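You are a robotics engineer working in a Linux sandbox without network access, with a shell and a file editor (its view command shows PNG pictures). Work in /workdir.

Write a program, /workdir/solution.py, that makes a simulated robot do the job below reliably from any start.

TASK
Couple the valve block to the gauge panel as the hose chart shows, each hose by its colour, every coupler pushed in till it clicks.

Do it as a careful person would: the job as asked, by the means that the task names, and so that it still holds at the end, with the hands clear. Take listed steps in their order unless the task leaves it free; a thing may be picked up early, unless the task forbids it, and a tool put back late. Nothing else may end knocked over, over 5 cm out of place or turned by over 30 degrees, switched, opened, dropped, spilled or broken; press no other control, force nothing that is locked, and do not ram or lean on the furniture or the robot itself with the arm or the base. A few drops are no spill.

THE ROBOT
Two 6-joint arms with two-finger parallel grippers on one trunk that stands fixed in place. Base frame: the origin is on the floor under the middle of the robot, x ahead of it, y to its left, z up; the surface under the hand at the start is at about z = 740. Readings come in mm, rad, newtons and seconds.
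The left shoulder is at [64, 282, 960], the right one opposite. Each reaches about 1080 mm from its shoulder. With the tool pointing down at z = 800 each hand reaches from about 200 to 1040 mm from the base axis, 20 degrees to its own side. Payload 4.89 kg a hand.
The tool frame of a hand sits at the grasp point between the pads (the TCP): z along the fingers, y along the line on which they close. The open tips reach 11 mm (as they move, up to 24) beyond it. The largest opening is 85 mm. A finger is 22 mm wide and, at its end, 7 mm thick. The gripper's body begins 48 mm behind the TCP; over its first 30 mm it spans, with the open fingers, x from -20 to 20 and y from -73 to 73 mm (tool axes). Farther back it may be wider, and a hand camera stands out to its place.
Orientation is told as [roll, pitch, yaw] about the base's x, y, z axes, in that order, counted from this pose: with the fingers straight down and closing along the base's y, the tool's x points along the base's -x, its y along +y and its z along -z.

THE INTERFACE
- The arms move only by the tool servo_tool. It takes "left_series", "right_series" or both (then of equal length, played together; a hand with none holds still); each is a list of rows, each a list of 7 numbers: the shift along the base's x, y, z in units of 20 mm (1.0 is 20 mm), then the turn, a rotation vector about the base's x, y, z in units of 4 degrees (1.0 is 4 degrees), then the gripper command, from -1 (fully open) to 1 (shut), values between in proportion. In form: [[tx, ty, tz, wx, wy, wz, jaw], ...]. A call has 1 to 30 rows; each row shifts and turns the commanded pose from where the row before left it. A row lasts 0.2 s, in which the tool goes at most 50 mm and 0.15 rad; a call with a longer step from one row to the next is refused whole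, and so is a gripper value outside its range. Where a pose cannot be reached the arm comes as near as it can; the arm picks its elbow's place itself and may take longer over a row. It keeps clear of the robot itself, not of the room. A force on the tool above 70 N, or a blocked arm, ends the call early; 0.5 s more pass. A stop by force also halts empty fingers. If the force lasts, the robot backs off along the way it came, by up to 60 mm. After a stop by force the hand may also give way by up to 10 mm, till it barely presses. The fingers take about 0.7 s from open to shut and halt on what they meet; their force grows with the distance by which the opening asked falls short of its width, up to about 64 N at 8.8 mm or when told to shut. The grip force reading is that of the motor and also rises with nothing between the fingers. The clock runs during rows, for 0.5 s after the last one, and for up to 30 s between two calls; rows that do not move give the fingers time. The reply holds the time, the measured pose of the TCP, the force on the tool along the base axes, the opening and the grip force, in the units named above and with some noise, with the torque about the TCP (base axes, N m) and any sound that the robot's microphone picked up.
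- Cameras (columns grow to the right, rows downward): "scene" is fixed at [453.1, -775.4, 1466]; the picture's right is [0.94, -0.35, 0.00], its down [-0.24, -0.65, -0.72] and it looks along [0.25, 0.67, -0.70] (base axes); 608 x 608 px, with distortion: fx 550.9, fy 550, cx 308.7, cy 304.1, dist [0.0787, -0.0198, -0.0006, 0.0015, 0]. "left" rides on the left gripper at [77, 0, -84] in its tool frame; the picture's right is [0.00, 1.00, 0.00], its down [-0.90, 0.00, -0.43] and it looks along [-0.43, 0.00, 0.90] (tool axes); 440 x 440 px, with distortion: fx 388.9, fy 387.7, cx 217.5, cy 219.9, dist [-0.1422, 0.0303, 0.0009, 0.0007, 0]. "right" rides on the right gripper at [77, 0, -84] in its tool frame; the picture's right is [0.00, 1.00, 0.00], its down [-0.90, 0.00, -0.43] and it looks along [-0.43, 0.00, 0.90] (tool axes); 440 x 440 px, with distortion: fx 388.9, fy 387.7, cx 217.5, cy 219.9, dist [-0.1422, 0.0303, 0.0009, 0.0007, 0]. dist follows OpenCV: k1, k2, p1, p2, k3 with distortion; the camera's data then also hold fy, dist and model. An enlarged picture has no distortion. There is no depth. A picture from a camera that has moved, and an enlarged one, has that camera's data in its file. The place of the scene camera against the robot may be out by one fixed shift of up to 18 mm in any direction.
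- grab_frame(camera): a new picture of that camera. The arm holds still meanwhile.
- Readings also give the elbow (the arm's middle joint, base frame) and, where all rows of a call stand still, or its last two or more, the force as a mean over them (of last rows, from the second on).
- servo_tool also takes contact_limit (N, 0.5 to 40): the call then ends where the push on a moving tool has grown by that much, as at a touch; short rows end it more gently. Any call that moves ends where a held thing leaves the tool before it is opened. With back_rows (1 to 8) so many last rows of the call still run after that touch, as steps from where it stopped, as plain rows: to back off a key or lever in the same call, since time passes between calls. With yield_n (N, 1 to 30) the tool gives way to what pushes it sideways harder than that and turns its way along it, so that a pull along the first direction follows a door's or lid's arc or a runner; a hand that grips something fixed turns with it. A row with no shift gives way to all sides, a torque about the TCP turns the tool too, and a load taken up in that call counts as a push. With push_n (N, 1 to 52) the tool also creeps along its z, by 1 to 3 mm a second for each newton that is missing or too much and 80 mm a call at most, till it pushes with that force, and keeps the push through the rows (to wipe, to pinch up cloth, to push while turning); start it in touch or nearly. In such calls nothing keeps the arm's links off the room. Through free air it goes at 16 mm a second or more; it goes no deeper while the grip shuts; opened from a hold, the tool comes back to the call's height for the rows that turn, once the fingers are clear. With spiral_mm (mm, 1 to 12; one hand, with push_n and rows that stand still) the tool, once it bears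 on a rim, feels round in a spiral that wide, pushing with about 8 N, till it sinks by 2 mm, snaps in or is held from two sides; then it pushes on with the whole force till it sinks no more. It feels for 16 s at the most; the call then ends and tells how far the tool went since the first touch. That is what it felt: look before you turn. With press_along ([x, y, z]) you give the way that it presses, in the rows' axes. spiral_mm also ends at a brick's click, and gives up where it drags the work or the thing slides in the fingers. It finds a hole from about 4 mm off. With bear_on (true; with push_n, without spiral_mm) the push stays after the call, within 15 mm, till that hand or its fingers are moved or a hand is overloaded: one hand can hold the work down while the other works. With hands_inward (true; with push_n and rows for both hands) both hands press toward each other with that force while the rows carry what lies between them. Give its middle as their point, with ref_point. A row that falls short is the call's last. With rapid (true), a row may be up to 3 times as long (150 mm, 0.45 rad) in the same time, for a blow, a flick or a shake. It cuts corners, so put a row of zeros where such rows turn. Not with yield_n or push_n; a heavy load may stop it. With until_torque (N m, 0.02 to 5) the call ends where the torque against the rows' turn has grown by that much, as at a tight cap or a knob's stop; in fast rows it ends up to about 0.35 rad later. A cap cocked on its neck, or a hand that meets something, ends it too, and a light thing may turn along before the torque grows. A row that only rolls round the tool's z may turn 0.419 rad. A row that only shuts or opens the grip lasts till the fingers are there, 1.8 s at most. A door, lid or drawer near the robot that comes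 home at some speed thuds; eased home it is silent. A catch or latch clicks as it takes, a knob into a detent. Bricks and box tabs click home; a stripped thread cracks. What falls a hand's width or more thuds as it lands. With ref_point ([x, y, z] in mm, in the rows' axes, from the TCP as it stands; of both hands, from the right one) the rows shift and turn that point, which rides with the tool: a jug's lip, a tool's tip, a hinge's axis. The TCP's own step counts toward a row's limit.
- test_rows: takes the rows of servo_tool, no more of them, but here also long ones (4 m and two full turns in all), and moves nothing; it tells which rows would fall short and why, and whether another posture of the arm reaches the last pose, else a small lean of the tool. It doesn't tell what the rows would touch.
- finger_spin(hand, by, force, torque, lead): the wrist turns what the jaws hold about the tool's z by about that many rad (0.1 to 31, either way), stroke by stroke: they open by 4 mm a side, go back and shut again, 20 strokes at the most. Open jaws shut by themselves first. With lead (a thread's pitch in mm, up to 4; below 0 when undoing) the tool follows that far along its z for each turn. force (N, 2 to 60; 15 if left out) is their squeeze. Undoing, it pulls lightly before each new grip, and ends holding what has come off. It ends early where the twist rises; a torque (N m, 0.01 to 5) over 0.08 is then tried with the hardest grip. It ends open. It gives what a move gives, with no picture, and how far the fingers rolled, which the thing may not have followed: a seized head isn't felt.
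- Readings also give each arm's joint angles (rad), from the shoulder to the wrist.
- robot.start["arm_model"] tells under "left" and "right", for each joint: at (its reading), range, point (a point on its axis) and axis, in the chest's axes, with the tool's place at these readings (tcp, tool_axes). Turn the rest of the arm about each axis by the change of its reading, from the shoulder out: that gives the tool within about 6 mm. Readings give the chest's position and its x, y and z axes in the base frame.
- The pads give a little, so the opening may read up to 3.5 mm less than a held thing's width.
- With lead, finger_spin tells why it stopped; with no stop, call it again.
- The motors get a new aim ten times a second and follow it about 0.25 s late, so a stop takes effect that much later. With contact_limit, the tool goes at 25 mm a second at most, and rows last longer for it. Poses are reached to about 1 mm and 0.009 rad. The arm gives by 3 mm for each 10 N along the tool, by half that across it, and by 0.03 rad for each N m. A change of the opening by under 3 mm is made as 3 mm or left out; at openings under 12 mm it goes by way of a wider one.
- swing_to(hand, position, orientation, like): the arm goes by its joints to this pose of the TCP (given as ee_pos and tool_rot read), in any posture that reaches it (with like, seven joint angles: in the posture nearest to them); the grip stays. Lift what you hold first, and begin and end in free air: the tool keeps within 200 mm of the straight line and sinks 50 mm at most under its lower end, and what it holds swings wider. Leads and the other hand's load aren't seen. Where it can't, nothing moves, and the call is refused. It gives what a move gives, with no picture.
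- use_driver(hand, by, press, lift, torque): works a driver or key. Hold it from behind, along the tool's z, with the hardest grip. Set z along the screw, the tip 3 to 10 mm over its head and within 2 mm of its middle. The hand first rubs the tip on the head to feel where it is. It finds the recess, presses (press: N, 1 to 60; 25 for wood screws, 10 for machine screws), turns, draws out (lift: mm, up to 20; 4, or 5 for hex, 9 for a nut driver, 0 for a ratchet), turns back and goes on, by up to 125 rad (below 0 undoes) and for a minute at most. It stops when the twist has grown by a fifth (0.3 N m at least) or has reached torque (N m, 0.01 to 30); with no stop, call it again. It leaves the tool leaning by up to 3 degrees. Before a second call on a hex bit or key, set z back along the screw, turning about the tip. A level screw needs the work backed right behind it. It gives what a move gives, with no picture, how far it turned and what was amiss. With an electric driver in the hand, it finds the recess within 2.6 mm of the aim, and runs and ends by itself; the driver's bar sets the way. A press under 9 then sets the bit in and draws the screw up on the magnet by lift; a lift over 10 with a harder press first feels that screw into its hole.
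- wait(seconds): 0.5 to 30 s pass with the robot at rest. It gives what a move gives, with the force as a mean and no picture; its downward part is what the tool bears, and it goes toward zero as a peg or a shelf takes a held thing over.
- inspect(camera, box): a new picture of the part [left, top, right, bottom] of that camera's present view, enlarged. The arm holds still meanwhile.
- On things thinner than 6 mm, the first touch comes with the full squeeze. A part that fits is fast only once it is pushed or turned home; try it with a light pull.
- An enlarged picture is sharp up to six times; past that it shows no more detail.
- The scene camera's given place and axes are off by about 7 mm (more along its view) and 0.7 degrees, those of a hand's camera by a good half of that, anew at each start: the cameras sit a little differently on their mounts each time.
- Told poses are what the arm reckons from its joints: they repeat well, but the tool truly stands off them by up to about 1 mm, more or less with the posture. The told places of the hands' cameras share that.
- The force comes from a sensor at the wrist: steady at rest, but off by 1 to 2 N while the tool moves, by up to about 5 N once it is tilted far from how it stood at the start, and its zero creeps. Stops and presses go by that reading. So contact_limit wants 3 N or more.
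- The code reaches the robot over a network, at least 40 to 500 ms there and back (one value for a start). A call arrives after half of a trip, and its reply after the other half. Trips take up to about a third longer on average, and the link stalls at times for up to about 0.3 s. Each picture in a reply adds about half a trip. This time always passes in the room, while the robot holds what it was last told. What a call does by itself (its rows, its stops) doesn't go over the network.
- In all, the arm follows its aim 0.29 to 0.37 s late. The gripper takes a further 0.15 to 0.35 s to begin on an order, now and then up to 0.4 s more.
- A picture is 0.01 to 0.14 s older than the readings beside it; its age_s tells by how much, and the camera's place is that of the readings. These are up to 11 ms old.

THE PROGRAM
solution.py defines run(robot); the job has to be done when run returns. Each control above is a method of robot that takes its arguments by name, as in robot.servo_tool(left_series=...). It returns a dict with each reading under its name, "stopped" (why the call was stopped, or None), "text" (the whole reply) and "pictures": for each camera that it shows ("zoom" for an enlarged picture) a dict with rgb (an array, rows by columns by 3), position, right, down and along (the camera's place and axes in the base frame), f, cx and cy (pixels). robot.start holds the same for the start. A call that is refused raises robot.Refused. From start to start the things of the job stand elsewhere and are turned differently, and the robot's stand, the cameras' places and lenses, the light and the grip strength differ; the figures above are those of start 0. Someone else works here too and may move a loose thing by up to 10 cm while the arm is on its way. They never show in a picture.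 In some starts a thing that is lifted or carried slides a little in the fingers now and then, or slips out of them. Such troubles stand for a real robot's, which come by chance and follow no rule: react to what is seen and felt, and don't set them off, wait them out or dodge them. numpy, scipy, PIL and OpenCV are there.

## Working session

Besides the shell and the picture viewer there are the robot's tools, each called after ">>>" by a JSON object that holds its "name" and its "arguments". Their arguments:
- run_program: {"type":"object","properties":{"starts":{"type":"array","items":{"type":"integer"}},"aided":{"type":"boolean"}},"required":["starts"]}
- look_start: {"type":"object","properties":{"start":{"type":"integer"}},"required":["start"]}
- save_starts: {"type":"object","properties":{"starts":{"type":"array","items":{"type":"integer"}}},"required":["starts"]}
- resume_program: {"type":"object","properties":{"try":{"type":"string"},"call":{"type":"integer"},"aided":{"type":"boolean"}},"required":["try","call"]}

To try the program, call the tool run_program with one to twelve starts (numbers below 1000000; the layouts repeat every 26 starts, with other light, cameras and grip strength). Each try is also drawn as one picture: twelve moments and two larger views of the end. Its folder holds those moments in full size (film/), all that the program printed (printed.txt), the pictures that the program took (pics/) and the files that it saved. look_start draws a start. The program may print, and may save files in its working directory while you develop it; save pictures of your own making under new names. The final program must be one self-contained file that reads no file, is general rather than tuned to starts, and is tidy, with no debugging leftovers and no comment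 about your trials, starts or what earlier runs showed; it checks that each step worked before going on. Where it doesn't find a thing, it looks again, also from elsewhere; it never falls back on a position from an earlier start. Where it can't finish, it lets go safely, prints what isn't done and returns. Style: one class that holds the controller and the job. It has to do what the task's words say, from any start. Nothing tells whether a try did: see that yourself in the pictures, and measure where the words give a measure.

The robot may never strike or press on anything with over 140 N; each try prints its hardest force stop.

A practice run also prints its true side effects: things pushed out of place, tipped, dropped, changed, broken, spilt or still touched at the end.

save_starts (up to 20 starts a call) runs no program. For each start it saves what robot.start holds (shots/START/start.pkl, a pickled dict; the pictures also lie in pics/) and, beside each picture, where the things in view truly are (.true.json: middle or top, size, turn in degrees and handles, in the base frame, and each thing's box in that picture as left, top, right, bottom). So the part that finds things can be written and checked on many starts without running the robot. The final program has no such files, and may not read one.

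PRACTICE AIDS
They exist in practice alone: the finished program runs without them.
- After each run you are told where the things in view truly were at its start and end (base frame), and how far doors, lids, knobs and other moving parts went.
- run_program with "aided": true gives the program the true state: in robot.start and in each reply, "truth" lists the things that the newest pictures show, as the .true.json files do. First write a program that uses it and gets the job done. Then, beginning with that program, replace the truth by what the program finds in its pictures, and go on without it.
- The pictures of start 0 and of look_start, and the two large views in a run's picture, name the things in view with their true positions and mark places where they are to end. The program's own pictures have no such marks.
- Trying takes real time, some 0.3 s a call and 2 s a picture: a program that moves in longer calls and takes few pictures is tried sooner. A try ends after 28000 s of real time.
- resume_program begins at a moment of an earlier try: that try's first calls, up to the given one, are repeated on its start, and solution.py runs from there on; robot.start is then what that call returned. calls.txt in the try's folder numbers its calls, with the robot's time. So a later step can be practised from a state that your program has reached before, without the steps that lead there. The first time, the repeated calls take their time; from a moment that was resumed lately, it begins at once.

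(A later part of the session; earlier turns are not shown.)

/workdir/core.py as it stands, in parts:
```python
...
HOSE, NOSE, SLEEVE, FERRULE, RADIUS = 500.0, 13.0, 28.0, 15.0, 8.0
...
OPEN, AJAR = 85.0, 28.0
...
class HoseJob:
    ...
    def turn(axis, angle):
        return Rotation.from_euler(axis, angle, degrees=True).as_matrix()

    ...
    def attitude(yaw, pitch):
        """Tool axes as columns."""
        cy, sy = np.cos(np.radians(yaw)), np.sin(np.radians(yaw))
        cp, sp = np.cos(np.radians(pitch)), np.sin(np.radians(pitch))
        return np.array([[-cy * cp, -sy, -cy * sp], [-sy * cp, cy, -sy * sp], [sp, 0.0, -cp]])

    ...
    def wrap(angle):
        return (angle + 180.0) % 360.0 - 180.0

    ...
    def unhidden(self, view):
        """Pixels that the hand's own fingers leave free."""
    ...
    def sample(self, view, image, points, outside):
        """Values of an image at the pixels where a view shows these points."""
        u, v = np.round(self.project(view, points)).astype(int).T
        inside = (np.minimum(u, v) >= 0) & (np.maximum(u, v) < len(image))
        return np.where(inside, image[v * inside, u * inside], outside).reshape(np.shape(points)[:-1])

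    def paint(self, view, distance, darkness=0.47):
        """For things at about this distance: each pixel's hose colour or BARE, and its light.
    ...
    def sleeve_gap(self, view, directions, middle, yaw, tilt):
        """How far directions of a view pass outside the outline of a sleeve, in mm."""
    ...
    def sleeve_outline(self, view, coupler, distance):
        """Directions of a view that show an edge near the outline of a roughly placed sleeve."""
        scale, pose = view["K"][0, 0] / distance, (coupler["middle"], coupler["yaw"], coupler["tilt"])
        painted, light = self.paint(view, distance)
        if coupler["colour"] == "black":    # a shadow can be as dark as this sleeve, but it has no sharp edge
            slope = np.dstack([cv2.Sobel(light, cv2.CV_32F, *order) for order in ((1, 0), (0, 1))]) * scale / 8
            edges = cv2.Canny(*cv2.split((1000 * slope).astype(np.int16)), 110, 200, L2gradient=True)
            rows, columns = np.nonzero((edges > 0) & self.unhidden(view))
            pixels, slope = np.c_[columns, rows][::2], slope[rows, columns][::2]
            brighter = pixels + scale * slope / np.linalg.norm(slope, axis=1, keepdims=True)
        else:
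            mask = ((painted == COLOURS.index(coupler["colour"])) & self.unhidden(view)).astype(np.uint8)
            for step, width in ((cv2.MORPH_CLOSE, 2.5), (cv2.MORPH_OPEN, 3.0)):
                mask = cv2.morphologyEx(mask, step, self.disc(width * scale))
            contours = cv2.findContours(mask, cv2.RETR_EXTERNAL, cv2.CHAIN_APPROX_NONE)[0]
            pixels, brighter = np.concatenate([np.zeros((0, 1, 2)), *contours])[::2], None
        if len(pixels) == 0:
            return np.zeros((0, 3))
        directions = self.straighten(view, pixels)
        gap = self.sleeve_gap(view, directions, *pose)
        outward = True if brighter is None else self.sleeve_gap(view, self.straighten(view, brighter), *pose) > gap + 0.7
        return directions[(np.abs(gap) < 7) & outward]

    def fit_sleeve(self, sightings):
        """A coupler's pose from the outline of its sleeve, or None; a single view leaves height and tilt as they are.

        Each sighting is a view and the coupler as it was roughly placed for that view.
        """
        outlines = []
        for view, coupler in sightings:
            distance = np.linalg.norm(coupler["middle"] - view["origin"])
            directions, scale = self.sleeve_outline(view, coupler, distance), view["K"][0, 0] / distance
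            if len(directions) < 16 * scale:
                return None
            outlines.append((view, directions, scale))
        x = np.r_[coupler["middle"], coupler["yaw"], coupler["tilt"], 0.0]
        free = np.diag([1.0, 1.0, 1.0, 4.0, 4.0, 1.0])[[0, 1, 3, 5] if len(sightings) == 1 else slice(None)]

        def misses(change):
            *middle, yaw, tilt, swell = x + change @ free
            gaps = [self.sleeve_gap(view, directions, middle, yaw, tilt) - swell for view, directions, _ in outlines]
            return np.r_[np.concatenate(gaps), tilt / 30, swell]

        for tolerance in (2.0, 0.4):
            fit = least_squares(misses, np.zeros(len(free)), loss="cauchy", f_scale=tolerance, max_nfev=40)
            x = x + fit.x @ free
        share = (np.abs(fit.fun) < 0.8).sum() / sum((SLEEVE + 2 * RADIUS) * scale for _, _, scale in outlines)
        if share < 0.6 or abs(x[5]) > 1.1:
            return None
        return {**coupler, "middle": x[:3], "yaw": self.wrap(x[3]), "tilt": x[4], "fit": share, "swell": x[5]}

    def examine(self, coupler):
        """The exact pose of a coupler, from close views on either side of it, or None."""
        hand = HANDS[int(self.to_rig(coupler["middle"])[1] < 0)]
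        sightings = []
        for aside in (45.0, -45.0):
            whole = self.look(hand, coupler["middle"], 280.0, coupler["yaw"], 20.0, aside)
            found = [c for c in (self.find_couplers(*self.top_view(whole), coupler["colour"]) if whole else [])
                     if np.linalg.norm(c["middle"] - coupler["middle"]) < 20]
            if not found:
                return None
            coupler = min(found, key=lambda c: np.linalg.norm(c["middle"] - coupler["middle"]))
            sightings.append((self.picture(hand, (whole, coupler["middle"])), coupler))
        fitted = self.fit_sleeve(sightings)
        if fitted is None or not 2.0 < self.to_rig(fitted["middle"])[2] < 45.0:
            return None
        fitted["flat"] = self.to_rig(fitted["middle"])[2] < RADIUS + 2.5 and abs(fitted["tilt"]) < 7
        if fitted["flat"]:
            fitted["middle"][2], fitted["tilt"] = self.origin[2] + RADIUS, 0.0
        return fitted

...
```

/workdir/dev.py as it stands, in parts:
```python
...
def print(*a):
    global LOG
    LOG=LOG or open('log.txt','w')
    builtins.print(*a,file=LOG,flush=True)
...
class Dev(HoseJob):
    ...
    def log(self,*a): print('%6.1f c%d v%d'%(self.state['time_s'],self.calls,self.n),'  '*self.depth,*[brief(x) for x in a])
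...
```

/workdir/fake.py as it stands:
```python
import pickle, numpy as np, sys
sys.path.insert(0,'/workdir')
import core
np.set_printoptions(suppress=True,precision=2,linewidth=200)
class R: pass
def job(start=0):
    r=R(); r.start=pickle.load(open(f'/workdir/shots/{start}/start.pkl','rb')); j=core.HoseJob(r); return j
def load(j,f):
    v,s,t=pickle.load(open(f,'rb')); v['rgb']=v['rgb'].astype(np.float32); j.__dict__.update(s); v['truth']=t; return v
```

View /workdir/v/a.png

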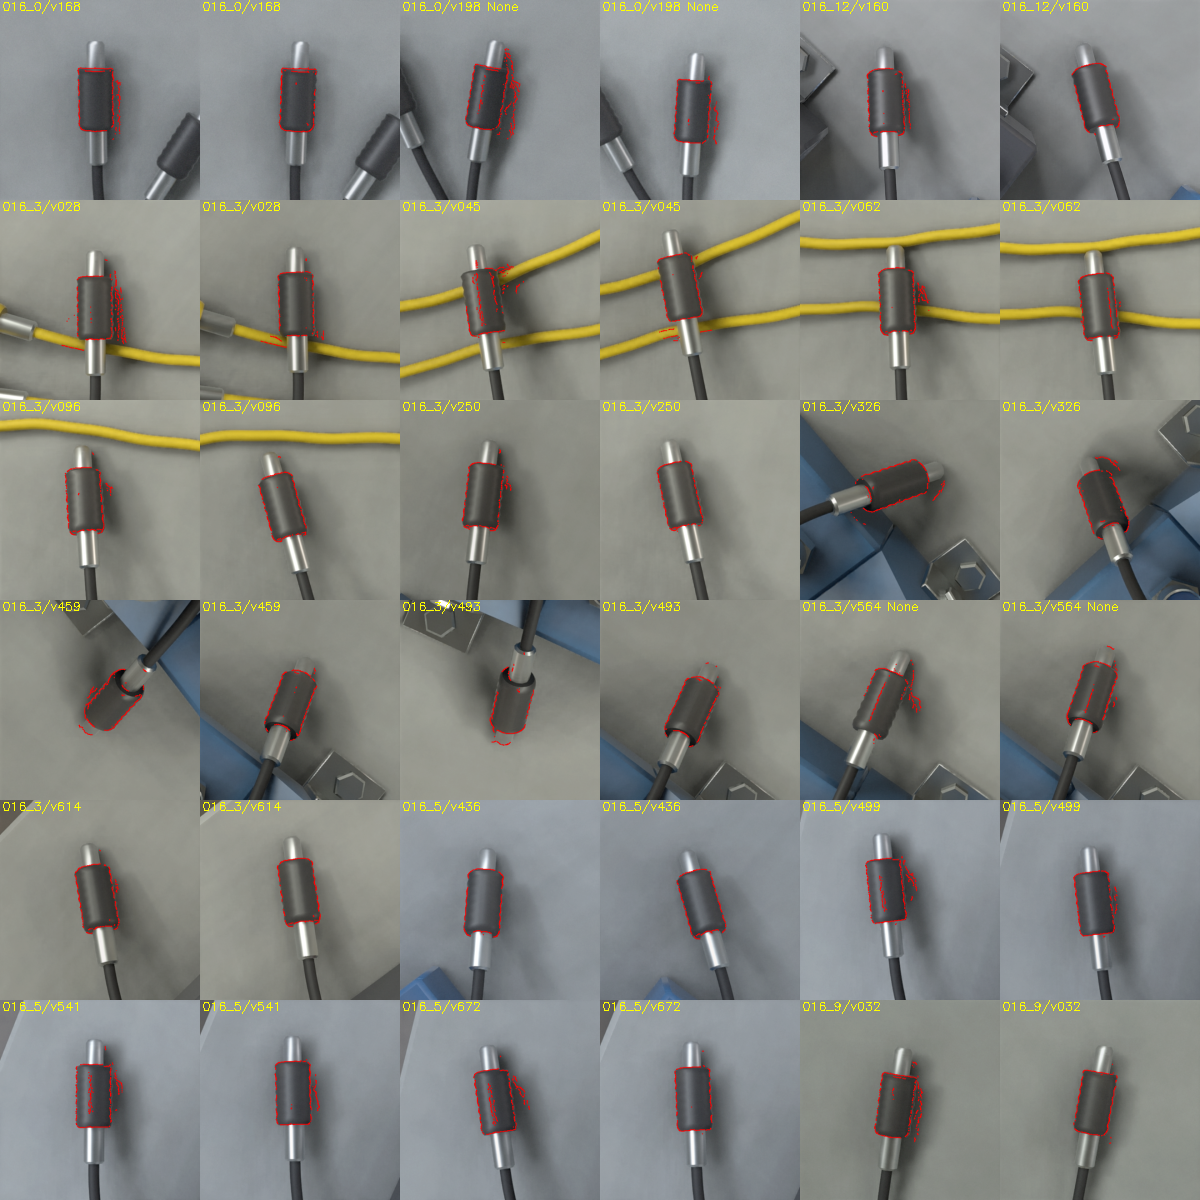

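```bash
cd /workdir && python - <<'EOF'
s=open('core.py').read()
def between(a,b,new):
    global s
    i=s.index(a); k=s.index(b,i); s=s[:i]+new+s[k:]
s=s.replace('110, 200, L2gradient','130, 260, L2gradient')
between('        x = np.r_[coupler["middle"], coupler["yaw"]','    def examine','''        rough = np.r_[coupler["middle"], coupler["yaw"], coupler["tilt"], 0.0]
        free = np.diag([1.0, 1.0, 1.0, 4.0, 4.0, 1.0])[[0, 1, 3, 5] if len(sightings) == 1 else slice(None)]

        def misses(change):
            *middle, yaw, tilt, swell = rough + change @ free
            gaps = [self.sleeve_gap(view, directions, middle, yaw, tilt) - swell for view, directions, _ in outlines]
            return np.r_[np.concatenate(gaps), tilt / 30, 3 * swell]

        fits = []
        for aside, tolerance in ((0.0, 2.0), (-2.5, 1.0), (2.5, 1.0)):
            change = np.r_[aside * self.turn("z", coupler["yaw"])[:2, 1], np.zeros(len(free) - 2)]
            change = least_squares(misses, change, loss="cauchy", f_scale=tolerance, max_nfev=20).x
            fits.append(least_squares(misses, change, loss="cauchy", f_scale=0.4, max_nfev=20))
        fit = min(fits, key=lambda fit: fit.cost)
        *middle, yaw, tilt, swell = rough + fit.x @ free
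        share = (np.abs(fit.fun) < 0.8).sum() / sum((SLEEVE + 2 * RADIUS) * scale for _, _, scale in outlines)
        if share < 0.6 or abs(swell) > 1.1:
            return None
        return {**coupler, "middle": np.array(middle), "yaw": self.wrap(yaw), "tilt": tilt, "fit": share, "swell": swell}

    def sleeve_front(self, view, coupler, reach):
        """How far the front edge of a sleeve is seen ahead of where it should be, or None."""
        light = self.paint(view, np.linalg.norm(coupler["middle"] - view["origin"]))[1]
        shifts, arc = np.arange(-reach - 2.0, reach + 2.1, 0.5), np.radians(np.arange(-50, 51, 10))
        rims = np.array([[(SLEEVE / 2 + by, 7.3 * np.sin(a), -7.3 * np.cos(a)) for a in arc] for by in shifts])
        points = coupler["middle"] + rims @ self.attitude(coupler["yaw"], coupler["tilt"]).T
        profile = self.sample(view, np.where(self.unhidden(view), light, -1.0), points, -1.0)
        rise = np.minimum(profile[6:] - profile[:-6], 0.7).mean(1)
        if rise.max() < 0.3:
            return None
        return np.mean(shifts[3:-3][(rise > 0.9 * rise.max()) & (np.abs(np.arange(len(rise)) - rise.argmax()) < 6)])

''')
open('core.py','w').write(s)
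EOF
time python t7.py black; python t7.py col
```

```text
66 undetected 2 nofit 1 mean [ 1.74  0.65 -0.27] sd [1.01 0.87 2.77] max [ 3.32  3.2  17.93]
fit [0.62 0.92 0.98 1.06] swell [-0.84 -0.42 -0.37 -0.31  0.17]
yaw [ 1. -0.  0.  1. -0. -0. -0.  0. -0.  0. -0. -0. -0. -0. -0. -0. -0. -0.  1.  1. -0. -0.  1.  0.  0.  0.  0. -0. -0. -0.  1.  1.  0.  0. -0. -0.]
tilt [-3. -2. -2. -2. -2. -1. -1. -2. -2. -1. -1. -3. -1. -0. -0. -1. -1. -1. -1. -2. -1. -1. -0. -1. -1. -2. -0. -1. -0. -0. -2. -2. -1. -1. -0. -0.]
['016_start3/v425.pkl', '016_start3/v607.pkl']
83 undetected 2 nofit 0 mean [ 1.78  0.4  -0.37] sd [0.66 0.59 0.64] max [3.21 1.96 1.89]
fit [0.82 0.93 0.97 0.98] swell [-0.54 -0.47 -0.15  0.14  0.25]
yaw [ -0.   0.  -0.   0.  -0.   0.   0.   0.   0.   0.   1.   1.  -0.  -0.  -0.  -3. -74.   0.   1.   1.  -1.  -1.  -1.  -1.  -1.  -0.   2.   0.  -1.  -0.   0.  -1.  -0.  -0.   4.  -0.  -0.  -0.   0.
   1.  -0.  -0.   0.   0.   0.  -0.  -0.   0.   0.   0.   0.  -0.  -0.   0.  -0.   0.  -0.]
tilt [-1. -1. -2. -1. -1. -1. -1. -0.  0. -1.  0.  1. -1. -0.  1. -1. -0. -1. -0. -1. -1. -1. -1. -2. -3. -1. -1. -1. -2. -1. -1. -1. -1. -2. -6. -4. -3. -1. -2. -2. -1. -1. -1. -3. -1. -1. -1. -1. -0.
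 -0.  0. -1. -1. -1. -1. -1. -1.]
['016_start12/v363.pkl', '016_start5/v294.pkl']
real	0m47.858s
user	1m14.401s
sys	0m3.012s
```

```bash
cd /workdir && cat > t8.py <<'EOF'
# last looks (opening ~AJAR): single view fit + sleeve_front against truth
from fake import *
from core import *
import glob
res=[];ims=[]
for d in sorted(glob.glob('runs/016_start*'))+['runs/018_start0']:
    j=job(int(d.split('start')[1]))
    for f in sorted(glob.glob(d+'/v*.pkl')):
        v=load(j,f)
        if v['opening']>40 or not v['truth']: continue
        p,a=v['tool']; g=p+a@[-6.5,0,18.6]; T=[x for x in v['truth'] if 'coupler' in x['name']]
        if not T: continue
        t=min(T,key=lambda x:np.linalg.norm(x['centre']-g)); col=t['name'].split()[0]
        if np.linalg.norm(t['centre']-g)>32 or abs(t['tilt']-90)>3: continue
        yaw=np.degrees(np.arctan2(-a[0,1],a[1,1])); pitch=np.degrees(np.arctan2(a[2,0],-a[2,2])); own=j.attitude(yaw,0)
        c=dict(colour=col,middle=t['centre']+1.3*own[:,0]+[0,0,0.5],yaw=yaw,tilt=0.0)
        r=j.fit_sleeve([(v,c)]); s=j.sleeve_front(v,r or c,20)
        e=(r['middle']-c['middle'])@own if r else np.full(3,np.nan)
        res.append((col=='black',round(pitch),v['opening'],e[0],e[1],np.nan if s is None else s+(e[0] if r else 0)))
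        if s is None or not r and v['opening']>20 or abs(res[-1][-1])>3:
            im=cv2.resize((255*(v['rgb']/255)**.7).astype(np.uint8)[...,::-1],(200,200),interpolation=cv2.INTER_AREA); cv2.putText(im,f[5:-4].replace('start','')+' %.1f %.1f'%(e[0],res[-1][-1]),(2,10),0,.4,(0,255,255),1); ims.append(im)
R=np.array(res)
for b in (0,1):
  for lo,hi in ((-5,30),(30,65)):
    for o in (0,1):
        x=R[(R[:,0]==b)&(R[:,1]>=lo)&(R[:,1]<hi)&((R[:,2]>20)==o)]
        if len(x): print('black',b,'pitch',lo,'ajar',o,len(x),'nan',np.isnan(x[:,3:]).sum(0),'mean',np.nanmean(x[:,3:],0),'sd',np.nanstd(x[:,3:],0))
ims=ims[:24]
while len(ims)%6 or not ims: ims.append(np.zeros((200,200,3),np.uint8))
cv2.imwrite('v/a.png',np.vstack([np.hstack(ims[i:i+6]) for i in range(0,len(ims),6)]))
EOF
python t8.py 2>&1 | grep -v Warn
```

```text
  if len(x): print('black',b,'pitch',lo,'ajar',o,len(x),'nan',np.isnan(x[:,3:]).sum(0),'mean',np.nanmean(x[:,3:],0),'sd',np.nanstd(x[:,3:],0))
  var = nanvar(a, axis=axis, dtype=dtype, out=out, ddof=ddof,
black 0 pitch -5 ajar 0 18 nan [18 18  0] mean [ nan  nan 3.47] sd [ nan  nan 8.14]
black 0 pitch -5 ajar 1 40 nan [0 0 0] mean [1.01 0.53 1.4 ] sd [0.59 0.53 0.91]
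black 0 pitch 30 ajar 0 9 nan [9 9 0] mean [ nan  nan 3.67] sd [nan nan  5.]
black 0 pitch 30 ajar 1 33 nan [0 0 1] mean [0.82 0.04 0.17] sd [0.97 0.64 0.55]
black 1 pitch -5 ajar 1 2 nan [0 0 0] mean [0.68 0.19 0.05] sd [0.52 0.86 0.64]
black 1 pitch 30 ajar 1 6 nan [0 0 0] mean [0.59 0.37 0.3 ] sd [0.41 0.94 0.41]
```

View /workdir/v/a.png

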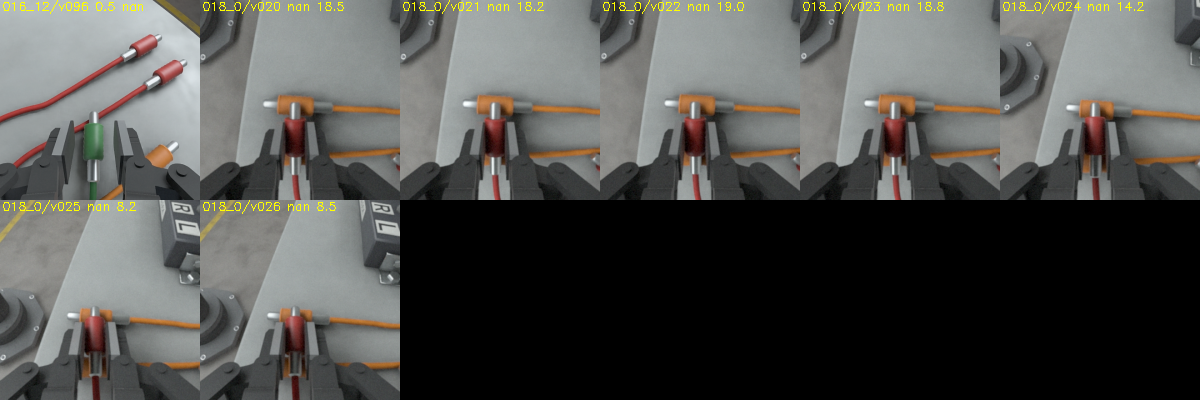

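```bash
cd /workdir && grep -n "    def " core.py | sed -n 48,95p | cut -c1-110
```

```text
482:    def calibrate(self, hand):
504:        def misses(x):
522:    def bench_tint(self, views):
535:    def read_chart(self):
546:    def chart_rows(self, view, distance):
577:    def top_view(self, view):
585:    def survey(self, strips):
598:    def read_map(plan, points, outside=UNSEEN):
604:    def cells_beside(self, plan, coupler, backward, across):
609:    def crowding(self, plan, coupler):
613:    def find_couplers(self, plan, light, colour):
623:        def patch(layer, backward, across):
649:    def nose_axis(self, coupler):
652:    def sleeve_gap(self, view, directions, middle, yaw, tilt):
663:    def sleeve_outline(self, view, coupler, distance):
686:    def fit_sleeve(self, sightings):
701:        def misses(change):
718:    def sleeve_front(self, view, coupler, reach):
730:    def examine(self, coupler):
750:    def find_end(self, colour, port):
767:    def order_of_work(self):
792:    def grasp_pose(self, coupler, lean):
799:    def can_grasp(self, hand, coupler, lean):
804:    def plug_yaw(self, hand, port, lean):
821:    def direct_way(self, coupler, port):
829:    def anchor(self, colour):
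834:    def free_spots(self, coupler, plan):
848:    def staging_way(self, coupler, port, plan):
860:    def pick(self, hand, coupler, lean):
892:    def check_grip(self, hand):
896:    def lay(self, hand, spot, lean):
904:    def release(self, hand):
911:    def heard_click(self):
914:    def plug(self, hand, nose, lean, port):
942:    def sweep_mouth(self, hand, place, yaw, pitch, way):
948:    def enter_bore(self, hand, nose, mouth):
961:    def held_sideways(self, hand):
971:    def press_home(self, hand, port, shoulder, yaw, pitch):
1006:    def back_off(self, hand, yaw, pitch):
1013:    def press_again(self, port):
1029:    def check_ports(self):
1050:    def trace_hoses(self, side):
1056:    def match_views(self, views):
1082:    def thin_out(self, points):
1094:    def lengths_along(self, points, start):
1101:    def pinch_way(self, point, along):
1113:    def choose_pinch(self, hoses, colour):
1140:    def fetch(self, colour):
```

```bash
cd /workdir && python - <<'EOF'
s=open('core.py').read()
a='seen = self.recentred(view, self.fit_sleeve([(view, coupler)]) or coupler, 10.0)'
assert a in s
s=s.replace(a,'seen = self.fit_sleeve([(view, coupler)]) or self.recentred(view, coupler, 10.0)')
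open('core.py','w').write(s)
EOF
grep -n "HOSE\b\|gap_to_fixtures\|self.outline\|cdist" core.py; cat core.py dev.py > solution.py && python -c "import solution"; df -h /workdir | tail -1
```

```text
72:        self.outline = self.hull_points(AJAR)
200:        return min(self.gap_to(fixtures, place + self.outline @ axes.T).min(), self.gap_to(fixtures, housings).min() - 70.0)
/dev/vda        252G  5.9G   76G   8% /
```

>>> {"name": "run_program", "arguments": {"starts": [0,1,2,3,4,5,9,12], "aided": true}}

```text
start 0: the program ran to its end; ended at 1778 s after 806 calls; force stops 0; side effects: none; picture: runs/020_start0/film.png
truly, at the start (base frame, mm): red test hose middle [862.0, -336.0, 743.0]; red coupler middle [711.0, -310.0, 748.0], turned -92.0 degrees; red coupler middle [710.0, -350.0, 748.0], turned -92.0 degrees; blue test hose middle [831.0, 292.0, 745.0]; blue coupler middle [730.0, 408.0, 748.0], turned -126.0 degrees; blue coupler middle [705.0, 377.0, 748.0], turned -132.0 degrees; yellow test hose middle [770.0, 177.0, 743.0]; yellow coupler middle [619.0, 203.0, 748.0], turned -92.0 degrees; yellow coupler middle [616.0, 163.0, 748.0], turned -92.0 degrees; green test hose middle [743.0, -470.0, 743.0]; green coupler middle [590.0, -459.0, 748.0], turned -86.0 degrees; green coupler middle [592.0, -499.0, 748.0], turned -86.0 degrees; black test hose middle [861.0, 318.0, 745.0]; black coupler middle [708.0, 322.0, 748.0], turned -86.0 degrees; black coupler middle [714.0, 284.0, 748.0], turned -90.0 degrees; orange test hose middle [740.0, -259.0, 743.0]
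truly, at the end (base frame, mm): red test hose middle [783.0, -32.0, 841.0]; red coupler middle [837.0, -4.0, 804.0], turned -120.0 degrees; blue test hose middle [804.0, 101.0, 809.0]; blue coupler middle [698.0, 39.0, 812.0], turned 139.0 degrees; blue coupler middle [836.0, 105.0, 804.0], turned -119.0 degrees; yellow test hose middle [818.0, -42.0, 820.0]; yellow coupler middle [698.0, -7.0, 812.0], turned -90.0 degrees; yellow coupler middle [836.0, -111.0, 804.0], turned 88.0 degrees; green test hose middle [790.0, 29.0, 830.0]; green coupler middle [698.0, -53.0, 812.0], turned -89.0 degrees; green coupler middle [836.0, 50.0, 805.0], turned -150.0 degrees; black test hose middle [770.0, -190.0, 807.0]; black coupler middle [836.0, -165.0, 804.0], turned -36.0 degrees; black coupler middle [698.0, -99.0, 812.0], turned 139.0 degrees; orange test hose middle [814.0, -82.0, 828.0]; orange coupler middle [698.0, -145.0, 812.0], turned -94.0 degrees
truly, parts that move: parts scale tare button slides from 0 (shut) to 2 (open) mm: -0 at the start, -0 to -0 on the way, -0 at the end

start 1: the program ran to its end; ended at 2061 s after 1062 calls; force stops 0; side effects: none; picture: runs/020_start1/film.png
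truly, at the start (base frame, mm): red test hose middle [874.0, -362.0, 745.0]; red coupler middle [714.0, -378.0, 748.0], turned -76.0 degrees; red coupler middle [740.0, -409.0, 748.0], turned -86.0 degrees; blue test hose middle [829.0, 371.0, 743.0]; blue coupler middle [676.0, 360.0, 748.0], turned -78.0 degrees; blue coupler middle [685.0, 321.0, 748.0], turned -78.0 degrees; yellow test hose middle [928.0, 140.0, 743.0]; yellow coupler middle [784.0, 186.0, 748.0], turned -106.0 degrees; yellow coupler middle [773.0, 147.0, 748.0], turned -106.0 degrees; green test hose middle [816.0, -441.0, 744.0]; green coupler middle [678.0, -478.0, 748.0], turned -60.0 degrees; green coupler middle [675.0, -522.0, 748.0], turned -64.0 degrees; black test hose middle [839.0, 226.0, 743.0]; black coupler middle [687.0, 246.0, 748.0], turned -90.0 degrees; black coupler middle [687.0, 206.0, 748.0], turned -90.0 degrees; orange test hose middle [760.0, -157.0, 771.0]
truly, at the end (base frame, mm): red test hose middle [826.0, -89.0, 821.0]; red coupler middle [886.0, -53.0, 804.0], turned -124.0 degrees; blue test hose middle [880.0, 129.0, 794.0]; blue coupler middle [740.0, 299.0, 748.0], turned 50.0 degrees; blue coupler middle [886.0, 55.0, 804.0], turned -114.0 degrees; yellow test hose middle [811.0, 95.0, 793.0]; green test hose middle [871.0, -86.0, 858.0]; green coupler middle [886.0, 1.0, 804.0], turned -47.0 degrees; green coupler middle [748.0, -103.0, 812.0], turned -91.0 degrees; black test hose middle [866.0, -120.0, 851.0]; black coupler middle [886.0, -215.0, 804.0], turned -61.0 degrees; black coupler middle [748.0, -149.0, 813.0], turned -89.0 degrees; orange test hose middle [836.0, -159.0, 810.0]; orange coupler middle [748.0, -195.0, 812.0], turned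 -90.0 degrees; orange coupler middle [885.0, -107.0, 809.0], turned 51.0 degrees; hose chart middle [1139.0, -166.0, 873.0], turned -100.0 degrees

start 2: the program ran to its end; ended at 2013 s after 851 calls; force stops 0; side effects: none; picture: runs/020_start2/film.png
truly, at the start (base frame, mm): red test hose middle [802.0, -351.0, 743.0]; red coupler middle [652.0, -320.0, 748.0], turned -94.0 degrees; red coupler middle [649.0, -360.0, 748.0], turned -94.0 degrees; blue test hose middle [947.0, 301.0, 743.0]; blue coupler middle [796.0, 329.0, 748.0], turned -93.0 degrees; blue coupler middle [794.0, 289.0, 748.0], turned -93.0 degrees; yellow test hose middle [796.0, 146.0, 744.0]; yellow coupler middle [664.0, 147.0, 748.0], turned -113.0 degrees; yellow coupler middle [648.0, 110.0, 748.0], turned -113.0 degrees; green test hose middle [937.0, -402.0, 743.0]; green coupler middle [791.0, -453.0, 748.0], turned -59.0 degrees; green coupler middle [811.0, -488.0, 748.0], turned -59.0 degrees; black test hose middle [805.0, 313.0, 745.0]; black coupler middle [656.0, 342.0, 748.0], turned -91.0 degrees; black coupler middle [655.0, 302.0, 748.0], turned -91.0 degrees; orange test hose middle [794.0, -261.0, 743.0]
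truly, at the end (base frame, mm): red test hose middle [854.0, 99.0, 812.0]; red coupler middle [886.0, -3.0, 804.0], turned -86.0 degrees; red coupler middle [748.0, 85.0, 812.0], turned 83.0 degrees; blue test hose middle [849.0, 1.0, 837.0]; blue coupler middle [886.0, 105.0, 805.0], turned -117.0 degrees; blue coupler middle [748.0, 39.0, 812.0], turned 45.0 degrees; yellow test hose middle [804.0, 19.0, 849.0]; yellow coupler middle [748.0, -7.0, 814.0], turned -93.0 degrees; yellow coupler middle [886.0, -110.0, 804.0], turned 25.0 degrees; green test hose middle [743.0, -169.0, 795.0]; green coupler middle [798.0, -364.0, 748.0], turned 4.0 degrees; green coupler middle [748.0, -53.0, 812.0], turned -91.0 degrees; black test hose middle [837.0, -205.0, 803.0]; black coupler middle [886.0, -165.0, 804.0], turned -93.0 degrees; black coupler middle [748.0, -99.0, 812.0], turned -88.0 degrees; orange test hose middle [828.0, -29.0, 824.0]
truly, parts that move: parts scale tare button slides from 0 (shut) to 2 (open) mm: -0 at the start, -0 to -0 on the way, -0 at the end

start 3: the program ran to its end; ended at 1483 s after 784 calls; force stops 0; side effects: none; picture: runs/020_start3/film.png
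truly, at the start (base frame, mm): red test hose middle [855.0, -369.0, 743.0]; red coupler middle [722.0, -294.0, 748.0], turned -112.0 degrees; red coupler middle [707.0, -331.0, 748.0], turned -112.0 degrees; blue test hose middle [849.0, 541.0, 743.0]; blue coupler middle [712.0, 474.0, 748.0], turned -56.0 degrees; blue coupler middle [734.0, 441.0, 748.0], turned -56.0 degrees; yellow test hose middle [790.0, 298.0, 743.0]; yellow coupler middle [648.0, 240.0, 748.0], turned -60.0 degrees; yellow coupler middle [668.0, 205.0, 748.0], turned -60.0 degrees; green test hose middle [793.0, -472.0, 743.0]; green coupler middle [654.0, -406.0, 748.0], turned -108.0 degrees; green coupler middle [642.0, -445.0, 748.0], turned -108.0 degrees; black test hose middle [750.0, 403.0, 743.0]; black coupler middle [597.0, 392.0, 748.0], turned -79.0 degrees; black coupler middle [605.0, 353.0, 748.0], turned -79.0 degrees; orange test hose middle [805.0, -221.0, 743.0]
truly, at the end (base frame, mm): red test hose middle [775.0, 4.0, 851.0]; red coupler middle [836.0, 48.0, 805.0], turned -119.0 degrees; red coupler middle [698.0, 135.0, 812.0], turned -137.0 degrees; blue test hose middle [811.0, 158.0, 814.0]; blue coupler middle [698.0, 89.0, 812.0], turned 128.0 degrees; blue coupler middle [836.0, 155.0, 804.0], turned -121.0 degrees; yellow test hose middle [766.0, -68.0, 821.0]; yellow coupler middle [698.0, 43.0, 812.0], turned -92.0 degrees; yellow coupler middle [836.0, -61.0, 805.0], turned 21.0 degrees; green test hose middle [768.0, 110.0, 810.0]; green coupler middle [698.0, -3.0, 812.0], turned -89.0 degrees; green coupler middle [836.0, 101.0, 804.0], turned 2.0 degrees; black test hose middle [811.0, -134.0, 815.0]; black coupler middle [698.0, -49.0, 812.0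], turned -91.0 degrees; black coupler middle [836.0, -115.0, 804.0], turned 123.0 degrees; orange test hose middle [805.0, -22.0, 822.0]

start 4: the program ran to its end; ended at 1604 s after 792 calls; force stops 0; side effects: none; picture: runs/020_start4/film.png
truly, at the start (base frame, mm): red test hose middle [900.0, -294.0, 743.0]; red coupler middle [747.0, -296.0, 748.0], turned -82.0 degrees; red coupler middle [752.0, -336.0, 748.0], turned -82.0 degrees; blue test hose middle [871.0, 513.0, 743.0]; blue coupler middle [724.0, 474.0, 748.0], turned -68.0 degrees; blue coupler middle [739.0, 437.0, 748.0], turned -68.0 degrees; yellow test hose middle [795.0, 204.0, 755.0]; yellow coupler middle [648.0, 231.0, 748.0], turned -99.0 degrees; yellow coupler middle [642.0, 191.0, 748.0], turned -99.0 degrees; green test hose middle [834.0, -467.0, 743.0]; green coupler middle [692.0, -410.0, 748.0], turned -104.0 degrees; green coupler middle [682.0, -449.0, 748.0], turned -104.0 degrees; black test hose middle [907.0, 305.0, 743.0]; black coupler middle [761.0, 351.0, 748.0], turned -100.0 degrees; black coupler middle [754.0, 311.0, 748.0], turned -100.0 degrees; orange test hose middle [905.0, -183.0, 743.0]
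truly, at the end (base frame, mm): red test hose middle [827.0, 24.0, 839.0]; red coupler middle [886.0, 47.0, 804.0], turned -121.0 degrees; red coupler middle [748.0, 135.0, 812.0], turned 45.0 degrees; blue test hose middle [865.0, 53.0, 870.0]; blue coupler middle [748.0, 89.0, 812.0], turned 137.0 degrees; blue coupler middle [885.0, 155.0, 805.0], turned -124.0 degrees; yellow test hose middle [868.0, -18.0, 819.0]; yellow coupler middle [748.0, 43.0, 812.0], turned -86.0 degrees; yellow coupler middle [886.0, -61.0, 804.0], turned -53.0 degrees; green test hose middle [820.0, 116.0, 838.0]; green coupler middle [886.0, 101.0, 804.0], turned 147.0 degrees; green coupler middle [748.0, -3.0, 812.0], turned -88.0 degrees; black test hose middle [819.0, -162.0, 842.0]; black coupler middle [748.0, -49.0, 812.0], turned -89.0 degrees; black coupler middle [886.0, -115.0, 804.0], turned 13.0 degrees; orange test hose middle [870.0, -101.0, 828.0]

start 5: the program ran to its end; ended at 2081 s after 949 calls; force stops 0; side effects: none; picture: runs/020_start5/film.png
truly, at the start (base frame, mm): red test hose middle [854.0, -459.0, 745.0]; red coupler middle [740.0, -351.0, 748.0], turned -129.0 degrees; red coupler middle [725.0, -388.0, 748.0], turned -129.0 degrees; blue test hose middle [852.0, 302.0, 747.0]; blue coupler middle [746.0, 412.0, 748.0], turned -133.0 degrees; blue coupler middle [722.0, 380.0, 748.0], turned -129.0 degrees; yellow test hose middle [796.0, 256.0, 746.0]; yellow coupler middle [652.0, 207.0, 748.0], turned -64.0 degrees; yellow coupler middle [669.0, 171.0, 748.0], turned -64.0 degrees; green test hose middle [797.0, -431.0, 744.0]; green coupler middle [645.0, -442.0, 748.0], turned -78.0 degrees; green coupler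 middle [652.0, -483.0, 748.0], turned -80.0 degrees; black test hose middle [812.0, 357.0, 743.0]; black coupler middle [661.0, 326.0, 748.0], turned -72.0 degrees; black coupler middle [675.0, 289.0, 748.0], turned -72.0 degrees; orange test hose middle [907.0, -298.0, 743.0]
truly, at the end (base frame, mm): red test hose middle [900.0, -137.0, 824.0]; red coupler middle [836.0, -2.0, 805.0], turned -140.0 degrees; red coupler middle [835.0, -312.0, 750.0], turned -9.0 degrees; blue test hose middle [757.0, 45.0, 825.0]; blue coupler middle [699.0, 38.0, 816.0], turned -164.0 degrees; blue coupler middle [836.0, 105.0, 804.0], turned -85.0 degrees; yellow test hose middle [709.0, 68.0, 797.0]; yellow coupler middle [690.0, 11.0, 797.0], turned -127.0 degrees; yellow coupler middle [698.0, -7.0, 813.0], turned -90.0 degrees; green test hose middle [785.0, -376.0, 745.0]; green coupler middle [638.0, -410.0, 749.0], turned 98.0 degrees; green coupler middle [650.0, -439.0, 748.0], turned 119.0 degrees; black test hose middle [813.0, 227.0, 743.0]; black coupler middle [671.0, 286.0, 748.0], turned -109.0 degrees; black coupler middle [669.0, 269.0, 748.0], turned -112.0 degrees; orange test hose middle [768.0, -56.0, 807.0]

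start 9: the program ran to its end; ended at 2010 s after 960 calls; force stops 0; side effects: none; picture: runs/020_start9/film.png
truly, at the start (base frame, mm): red test hose middle [918.0, -488.0, 743.0]; red coupler middle [776.0, -430.0, 748.0], turned -105.0 degrees; red coupler middle [766.0, -468.0, 748.0], turned -105.0 degrees; blue test hose middle [948.0, 293.0, 743.0]; blue coupler middle [795.0, 297.0, 748.0], turned -84.0 degrees; blue coupler middle [799.0, 258.0, 748.0], turned -84.0 degrees; yellow test hose middle [892.0, 78.0, 743.0]; yellow coupler middle [747.0, 103.0, 748.0], turned -104.0 degrees; yellow coupler middle [737.0, 64.0, 748.0], turned -104.0 degrees; green test hose middle [806.0, -597.0, 743.0]; green coupler middle [659.0, -555.0, 748.0], turned -98.0 degrees; green coupler middle [653.0, -595.0, 748.0], turned -98.0 degrees; black test hose middle [903.0, 184.0, 743.0]; black coupler middle [750.0, 184.0, 748.0], turned -82.0 degrees; black coupler middle [755.0, 144.0, 748.0], turned -82.0 degrees; orange test hose middle [847.0, -369.0, 743.0]
truly, at the end (base frame, mm): red test hose middle [817.0, -147.0, 861.0]; red coupler middle [886.0, -103.0, 804.0], turned -127.0 degrees; red coupler middle [748.0, -15.0, 812.0], turned -89.0 degrees; blue test hose middle [832.0, 13.0, 808.0]; blue coupler middle [886.0, 5.0, 804.0], turned -120.0 degrees; blue coupler middle [748.0, -61.0, 812.0], turned 50.0 degrees; yellow test hose middle [868.0, -100.0, 833.0]; yellow coupler middle [748.0, -107.0, 812.0], turned -96.0 degrees; yellow coupler middle [886.0, -210.0, 804.0], turned -56.0 degrees; green test hose middle [806.0, -597.0, 743.0]; green coupler middle [659.0, -555.0, 748.0], turned -98.0 degrees; green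 coupler middle [653.0, -595.0, 748.0], turned -98.0 degrees; black test hose middle [859.0, -292.0, 811.0]; black coupler middle [887.0, -265.0, 804.0], turned -100.0 degrees; black coupler middle [748.0, -199.0, 812.0], turned -90.0 degrees; orange test hose middle [776.0, -189.0, 817.0]

start 12: the program ran to its end; ended at 1823 s after 906 calls; force stops 0; side effects: none; picture: runs/020_start12/film.png
truly, at the start (base frame, mm): red test hose middle [823.0, -417.0, 743.0]; red coupler middle [674.0, -382.0, 748.0], turned -95.0 degrees; red coupler middle [670.0, -422.0, 748.0], turned -95.0 degrees; blue test hose middle [891.0, 343.0, 743.0]; blue coupler middle [742.0, 380.0, 748.0], turned -96.0 degrees; blue coupler middle [738.0, 341.0, 748.0], turned -96.0 degrees; yellow test hose middle [918.0, 184.0, 744.0]; yellow coupler middle [766.0, 181.0, 748.0], turned -83.0 degrees; yellow coupler middle [770.0, 141.0, 748.0], turned -82.0 degrees; green test hose middle [913.0, -540.0, 743.0]; green coupler middle [788.0, -452.0, 748.0], turned -118.0 degrees; green coupler middle [769.0, -487.0, 748.0], turned -118.0 degrees; black test hose middle [888.0, 245.0, 745.0]; black coupler middle [740.0, 283.0, 748.0], turned -100.0 degrees; black coupler middle [736.0, 251.0, 748.0], turned -98.0 degrees; orange test hose middle [896.0, -310.0, 743.0]
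truly, at the end (base frame, mm): red test hose middle [778.0, 20.0, 838.0]; red coupler middle [748.0, 35.0, 812.0], turned 131.0 degrees; red coupler middle [886.0, -53.0, 804.0], turned -123.0 degrees; blue test hose middle [834.0, 64.0, 806.0]; blue coupler middle [886.0, 55.0, 804.0], turned -119.0 degrees; blue coupler middle [748.0, -11.0, 812.0], turned 45.0 degrees; yellow test hose middle [869.0, -148.0, 831.0]; yellow coupler middle [886.0, -161.0, 804.0], turned -155.0 degrees; yellow coupler middle [748.0, -57.0, 812.0], turned -93.0 degrees; green test hose middle [827.0, -12.0, 813.0]; green coupler middle [886.0, 1.0, 804.0], turned -156.0 degrees; green coupler middle [748.0, -103.0, 813.0], turned -89.0 degrees; black test hose middle [898.0, -170.0, 851.0]; black coupler middle [886.0, -215.0, 804.0], turned -53.0 degrees; black coupler middle [748.0, -149.0, 812.0], turned -87.0 degrees; orange test hose middle [822.0, -89.0, 820.0]
truly, parts that move: parts scale tare button slides from 0 (shut) to 2 (open) mm: -0 at the start, -0 to -0 on the way, -0 at the end
```

```bash
cd /workdir && python sm.py 60 runs/020_start0 && Q=1 python sm.py 60 runs/020_start{3,4,12,2,9}
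```

```text
== runs/020_start0
  72 c40 v18 yellow E(-81,234,8,-2,0) pickl60 ->A ok
 149 c79 v26 yellow E(-98,287,8,-54,0) pickl0 pivot ->5 ok
 273 c135 v35 orange E(-112,-227,8,7,0) pickr0 pivot ->L ok
 391 c190 v44 orange E(-91,-391,8,49,0) pickr55 ->4 ok
 477 c231 v52 red E(11,-280,8,-2,0) pickr50 ->3 ok
 567 c273 v60 red E(61,-349,8,79,0) pickr25 ->P ok
 656 c315 v68 blue E(5,409,8,-41,0) pickl60 ->1 ok
 746 c357 v76 blue UNPLUG POP ->1 ok
 856 c408 v83 blue E(21,357,12,-41,-9) pickl55 ->T spiral ok
 944 c448 v91 black E(47,364,8,-100,0) pickl30 ->R ok
1045 c494 v99 black E(-1,236,11,-101,-13) pickl20 pivot [the grip on the black coupler was 9.2 mm wide]
1120 c527 v107 black E(-111,215,8,-82,0) pickl0 pivot ->6 nobore SWEEP nobore SWEEP nobore [the bore of port 6 was not found]
1272 c590 v116 black E(-10,242,8,16,0) pickl60 ->6 ok
1363 c631 v124 green E(-110,-430,8,4,0) pickr60 ->B ok
1456 c675 v132 green E(56,-318,8,78,0) pickr20 pivot ->2 spiral nobore SWEEP nobore SWEEP spiral nobore [the bore of port 2 was not found]
1615 c742 v141 green E(-41,-282,11,0,-9) pickr60 ->2 spiral ok
All six hoses are coupled.
1776.8 END real 2342.5
== runs/020_start3
 123 c79 v26 orange E(-93,-347,8,41,0) pickr20 pivot ->4
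 352 c196 v43 yellow E(181,357,8,-108,0) pickl20 pivot ->5 spiral nobore SWEEP nobore SWEEP spiral nobore [the bore of port 5 was not found]
1003 c535 v102 green E(33,-342,11,83,1) pickr20 pivot [the fingers met something beside the green cou]
1058 c566 v110 green E(-24,-329,8,90,0) pickr20 pivot ->2 spiral nobore SWEEP nobore SWEEP spiral nobore [the bore of port 2 was not found]
All six hoses are coupled.
1482.6 END real 2133.3
== runs/020_start4
 564 c293 v61 black E(44,254,8,-89,0) pickl0 pivot ->6 nobore SWEEP nobore SWEEP nobore [the bore of port 6 was not found]
1070 c542 v104 green E(20,-334,8,72,0) pickr20 pivot ->2 spiral nobore SWEEP spiral nobore SWEEP spiral nobore [the bore of port 2 was not found]
doubtful {(1, 5)}
1557 c772 v143 black AGAIN
All six hoses are coupled.
1603.2 END real 2302.7
== runs/020_start12
 503 c262 v59 black E(-43,277,8,-63,0) pickr0 pivot ->6 nobore SWEEP [no click at port 6]
 626 c319 v68 black x x x UNPLUG POP ->R ok
 787 c385 v78 black E(-41,273,8,-26,0) pickr0 pivot [the fingers met something beside the black cou]
 964 c463 v94 red E(-75,-302,8,-5,0) pickr60 !!left [the coupler slipped out of the fingers]
1092 c531 v109 red E(46,-262,8,35,0) pickr0 pivot ->P nobore SWEEP nobore SWEEP spiral nobore [the bore of port P was not found]
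1318 c637 v126 blue E(-9,432,8,-13,0) pickl20 [the fingers met something beside the blue coup]
1357 c659 v133 blue E(-7,461,8,-7,0) pickl20 [the fingers met something beside the blue coup]
1386 c680 v140 blue E(-10,431,8,-12,0) pickl20 !!left [the coupler slipped out of the fingers]
All six hoses are coupled.
1823.0 END real 2266.2
== runs/020_start2
 366 c174 v43 red E(67,-278,8,57,0) pickr0 pivot !!left ->P nobore SWEEP nobore SWEEP nobore [the bore of port P was not found]
 618 c276 v60 blue E(46,359,8,-3,0) pickl20 [the fingers met something beside the blue coup]
 674 c298 v67 blue E(44,319,8,-3,0) pickl20 [the fingers met something beside the blue coup]
1146 c504 v107 yellow E(-101,140,8,-23,0) pickl0 pivot ->A spiral [no click at port A]
1277 c556 v116 yellow E(-26,343,8,-89,0) pickl25 ->A
1377 c601 v124 yellow E(-71,358,8,-162,0) pickr50 ->5 spiral nobore SWEEP nobore SWEEP spiral nobore [the bore of port 5 was not found]
1538 c660 v132 yellow E(-60,236,8,66,0) pickl60 [the grip on the yellow coupler was 17.3 mm wid]
1601 c684 v139 yellow E(-59,234,8,66,0) pickl60 [the grip on the yellow coupler was 17.3 mm wid]
1667 c709 v146 yellow UNPLUG ->A
2011 c850 v169 green
Traceback (most recent call last):
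SystemError: time cap

2011.7 END real 2473.7
== runs/020_start9
 135 c81 v26 yellow E(-61,362,8,-50,0) pickr20 pivot ->5 spiral nobore SWEEP nobore SWEEP spiral nobore [the bore of port 5 was not found]
 282 c148 v35 yellow E(-109,283,8,-20,0) pickr20 pivot ->5 nobore SWEEP nobore SWEEP nobore [the bore of port 5 was not found]
 640 c310 v60 orange E(-8,-297,8,68,0) pickr0 [the fingers met something beside the orange co]
 687 c332 v67 orange E(-9,-296,8,68,0) pickr0 [the fingers met something beside the orange co]
 732 c353 v74 orange UNPLUG POP ->L ok
 812 c390 v77 orange E(-28,-346,8,58,0) pickr20 pivot ->4 spiral nobore SWEEP spiral nobore SWEEP spiral nobore [the bore of port 4 was not found]
1140 c544 v102 black E(-3,292,8,-83,0) pickr0 pivot ->6 nobore SWEEP nobore SWEEP nobore [the bore of port 6 was not found]
1273 c603 v111 black E(-112,195,8,-76,0) pickr0 pivot ->6 nobore SWEEP nobore SWEEP nobore [the bore of port 6 was not found]
1555 c721 v129 red E(17,-338,8,-15,0) pickr20 !!left [the coupler slipped out of the fingers]
1782 c842 v153 blue E(49,388,8,6,0) pickl20 pivot [the fingers met something beside the blue coup]
2008 c959 v177 green
Traceback (most recent call last):
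SystemError: time cap

2008.9 END real 2576.0
```

```bash
cd /workdir && python - <<'EOF'
import re,glob
for d in sorted(glob.glob('runs/020_start*')):
    piv=None;out=[]
    for l in open(d+'/log.txt'):
        if '> work_on' in l: piv=None; ln='?'
        if '> pick' in l: ln=l.split()[-1]
        if '> regrasp' in l: piv='?'
        if '< sleeve_front' in l and piv=='?': piv=l.split()[5]
        if 'inhand' in l:
            m=re.search(r'v(\d+).*\[(.*)\] (\d+) front (\S+)',l); e=[float(x) for x in m[2].split()]
            if piv or abs(e[2])>2.2 or abs(e[1])>2 or abs(e[0]+1.5)>3: out.append(f"v{m[1]} l{ln} {'P'+piv if piv else ''} {e} t{m[3]} f{m[4]}")
    print(d[5:],' | '.join(out))
EOF
```

```text
020_start0 v35 l0 P0.50 [-0.7, -0.7, -1.6] t5 f1.25 | v44 l0 P2.8 [-0.2, -0.1, -0.5] t1 f2.5 | v116 l0 P-8.5 [-10.5, -0.2, -1.2] t4 f-9.0 | v141 l20 P-4.5 [-7.9, -0.4, -5.5] t14 f-3.8
020_start1 v41 l60  [62.0, -88.3, -138.0] t0 f0.00 | v50 l0 P-9.5 [-10.2, 1.0, 0.9] t1 f-10.0 | v114 l0 P9.0 [7.1, 0.6, -0.3] t5 f9.5 | v123 l0 P-0.75 [-9.0, -0.3, -9.6] t20 f-2.00 | v132 l0 P2.2 [-1.9, 0.2, -0.4] t3 f-1.00 | v157 l0 P6.5 [2.3, -0.0, 0.2] t0 f3.8 | v174 l0 P-4.8 [-6.3, -0.1, -1.0] t3 f-4.8
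020_start12 v51 l20 P-1.50 [0.7, 0.1, -0.6] t0 f2.8 | v68 l0 P-4.2 [-5.6, 0.6, -2.0] t8 f-4.8 | v118 l0 P-9.5 [-7.9, -0.1, -1.9] t4 f-7.2 | v156 l20 P-1.00 [-1.7, -0.1, 0.6] t1 f-0.50 | v181 l20 P-2.00 [-3.9, 0.5, -1.4] t2 f-3.5
020_start2 v35 l20 P-4.0 [-3.6, 0.4, -0.1] t0 f-1.75 | v52 l0 P-10.2 [-13.1, -0.3, -0.7] t1 f-11.8 | v83 l20 P0.00 [-2.1, 0.6, -1.0] t1 f-1.50 | v116 l0 P3.8 [-0.4, 1.1, -4.2] t15 f2.00 | v132 l50  [-1.7, 0.7, -3.4] t15 f0.00
020_start3 v52 l20 P0.75 [-4.5, 0.1, -3.6] t14 f-0.50 | v77 l20 P3.0 [-1.4, -0.4, -1.1] t5 f0.00 | v94 l0 P-1.50 [-4.7, -0.5, -0.5] t0 f-1.75 | v119 l20 P-1.50 [-7.5, -0.6, -4.2] t12 f-2.8 | v128 l20 P-4.8 [-3.1, -0.8, 0.5] t1 f-1.00
020_start4 v35 l20 P-1.50 [-0.6, -0.5, 0.0] t2 f-0.75 | v44 l0 P0.50 [-2.3, 0.1, -1.2] t2 f0.25 | v53 l20 P-1.00 [-1.2, -0.2, -0.9] t6 f1.75 | v70 l0 P-3.0 [-8.7, -0.2, -8.6] t21 f-3.2 | v79 l20 P-0.75 [-2.3, 0.4, 0.4] t1 f-2.2 | v88 l20 P-2.00 [-3.8, -0.3, 0.5] t0 f-2.2 | v113 l20 P0.75 [-3.3, 0.3, -4.0] t12 f1.25
020_start5 v148 l?  [1.9, -0.9, -0.5] t1 f2.5
020_start9 v35 l20 P-1.00 [-4.1, -0.2, -4.6] t12 f-0.50 | v44 l20 P6.5 [0.3, -0.4, -8.7] t17 f8.0 | v94 l60  [1.8, 0.4, -1.6] t1 f3.5 | v111 l0 P-3.0 [-9.2, 0.3, -9.3] t18 f-2.2 | v120 l0 P3.8 [-4.3, 0.5, -12.2] t19 f5.2 | v129 l0 P3.0 [3.0, -0.1, -0.3] t3 f4.2 | v145 l20 P-4.0 [-4.8, -1.0, 0.2] t4 f-3.0
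```

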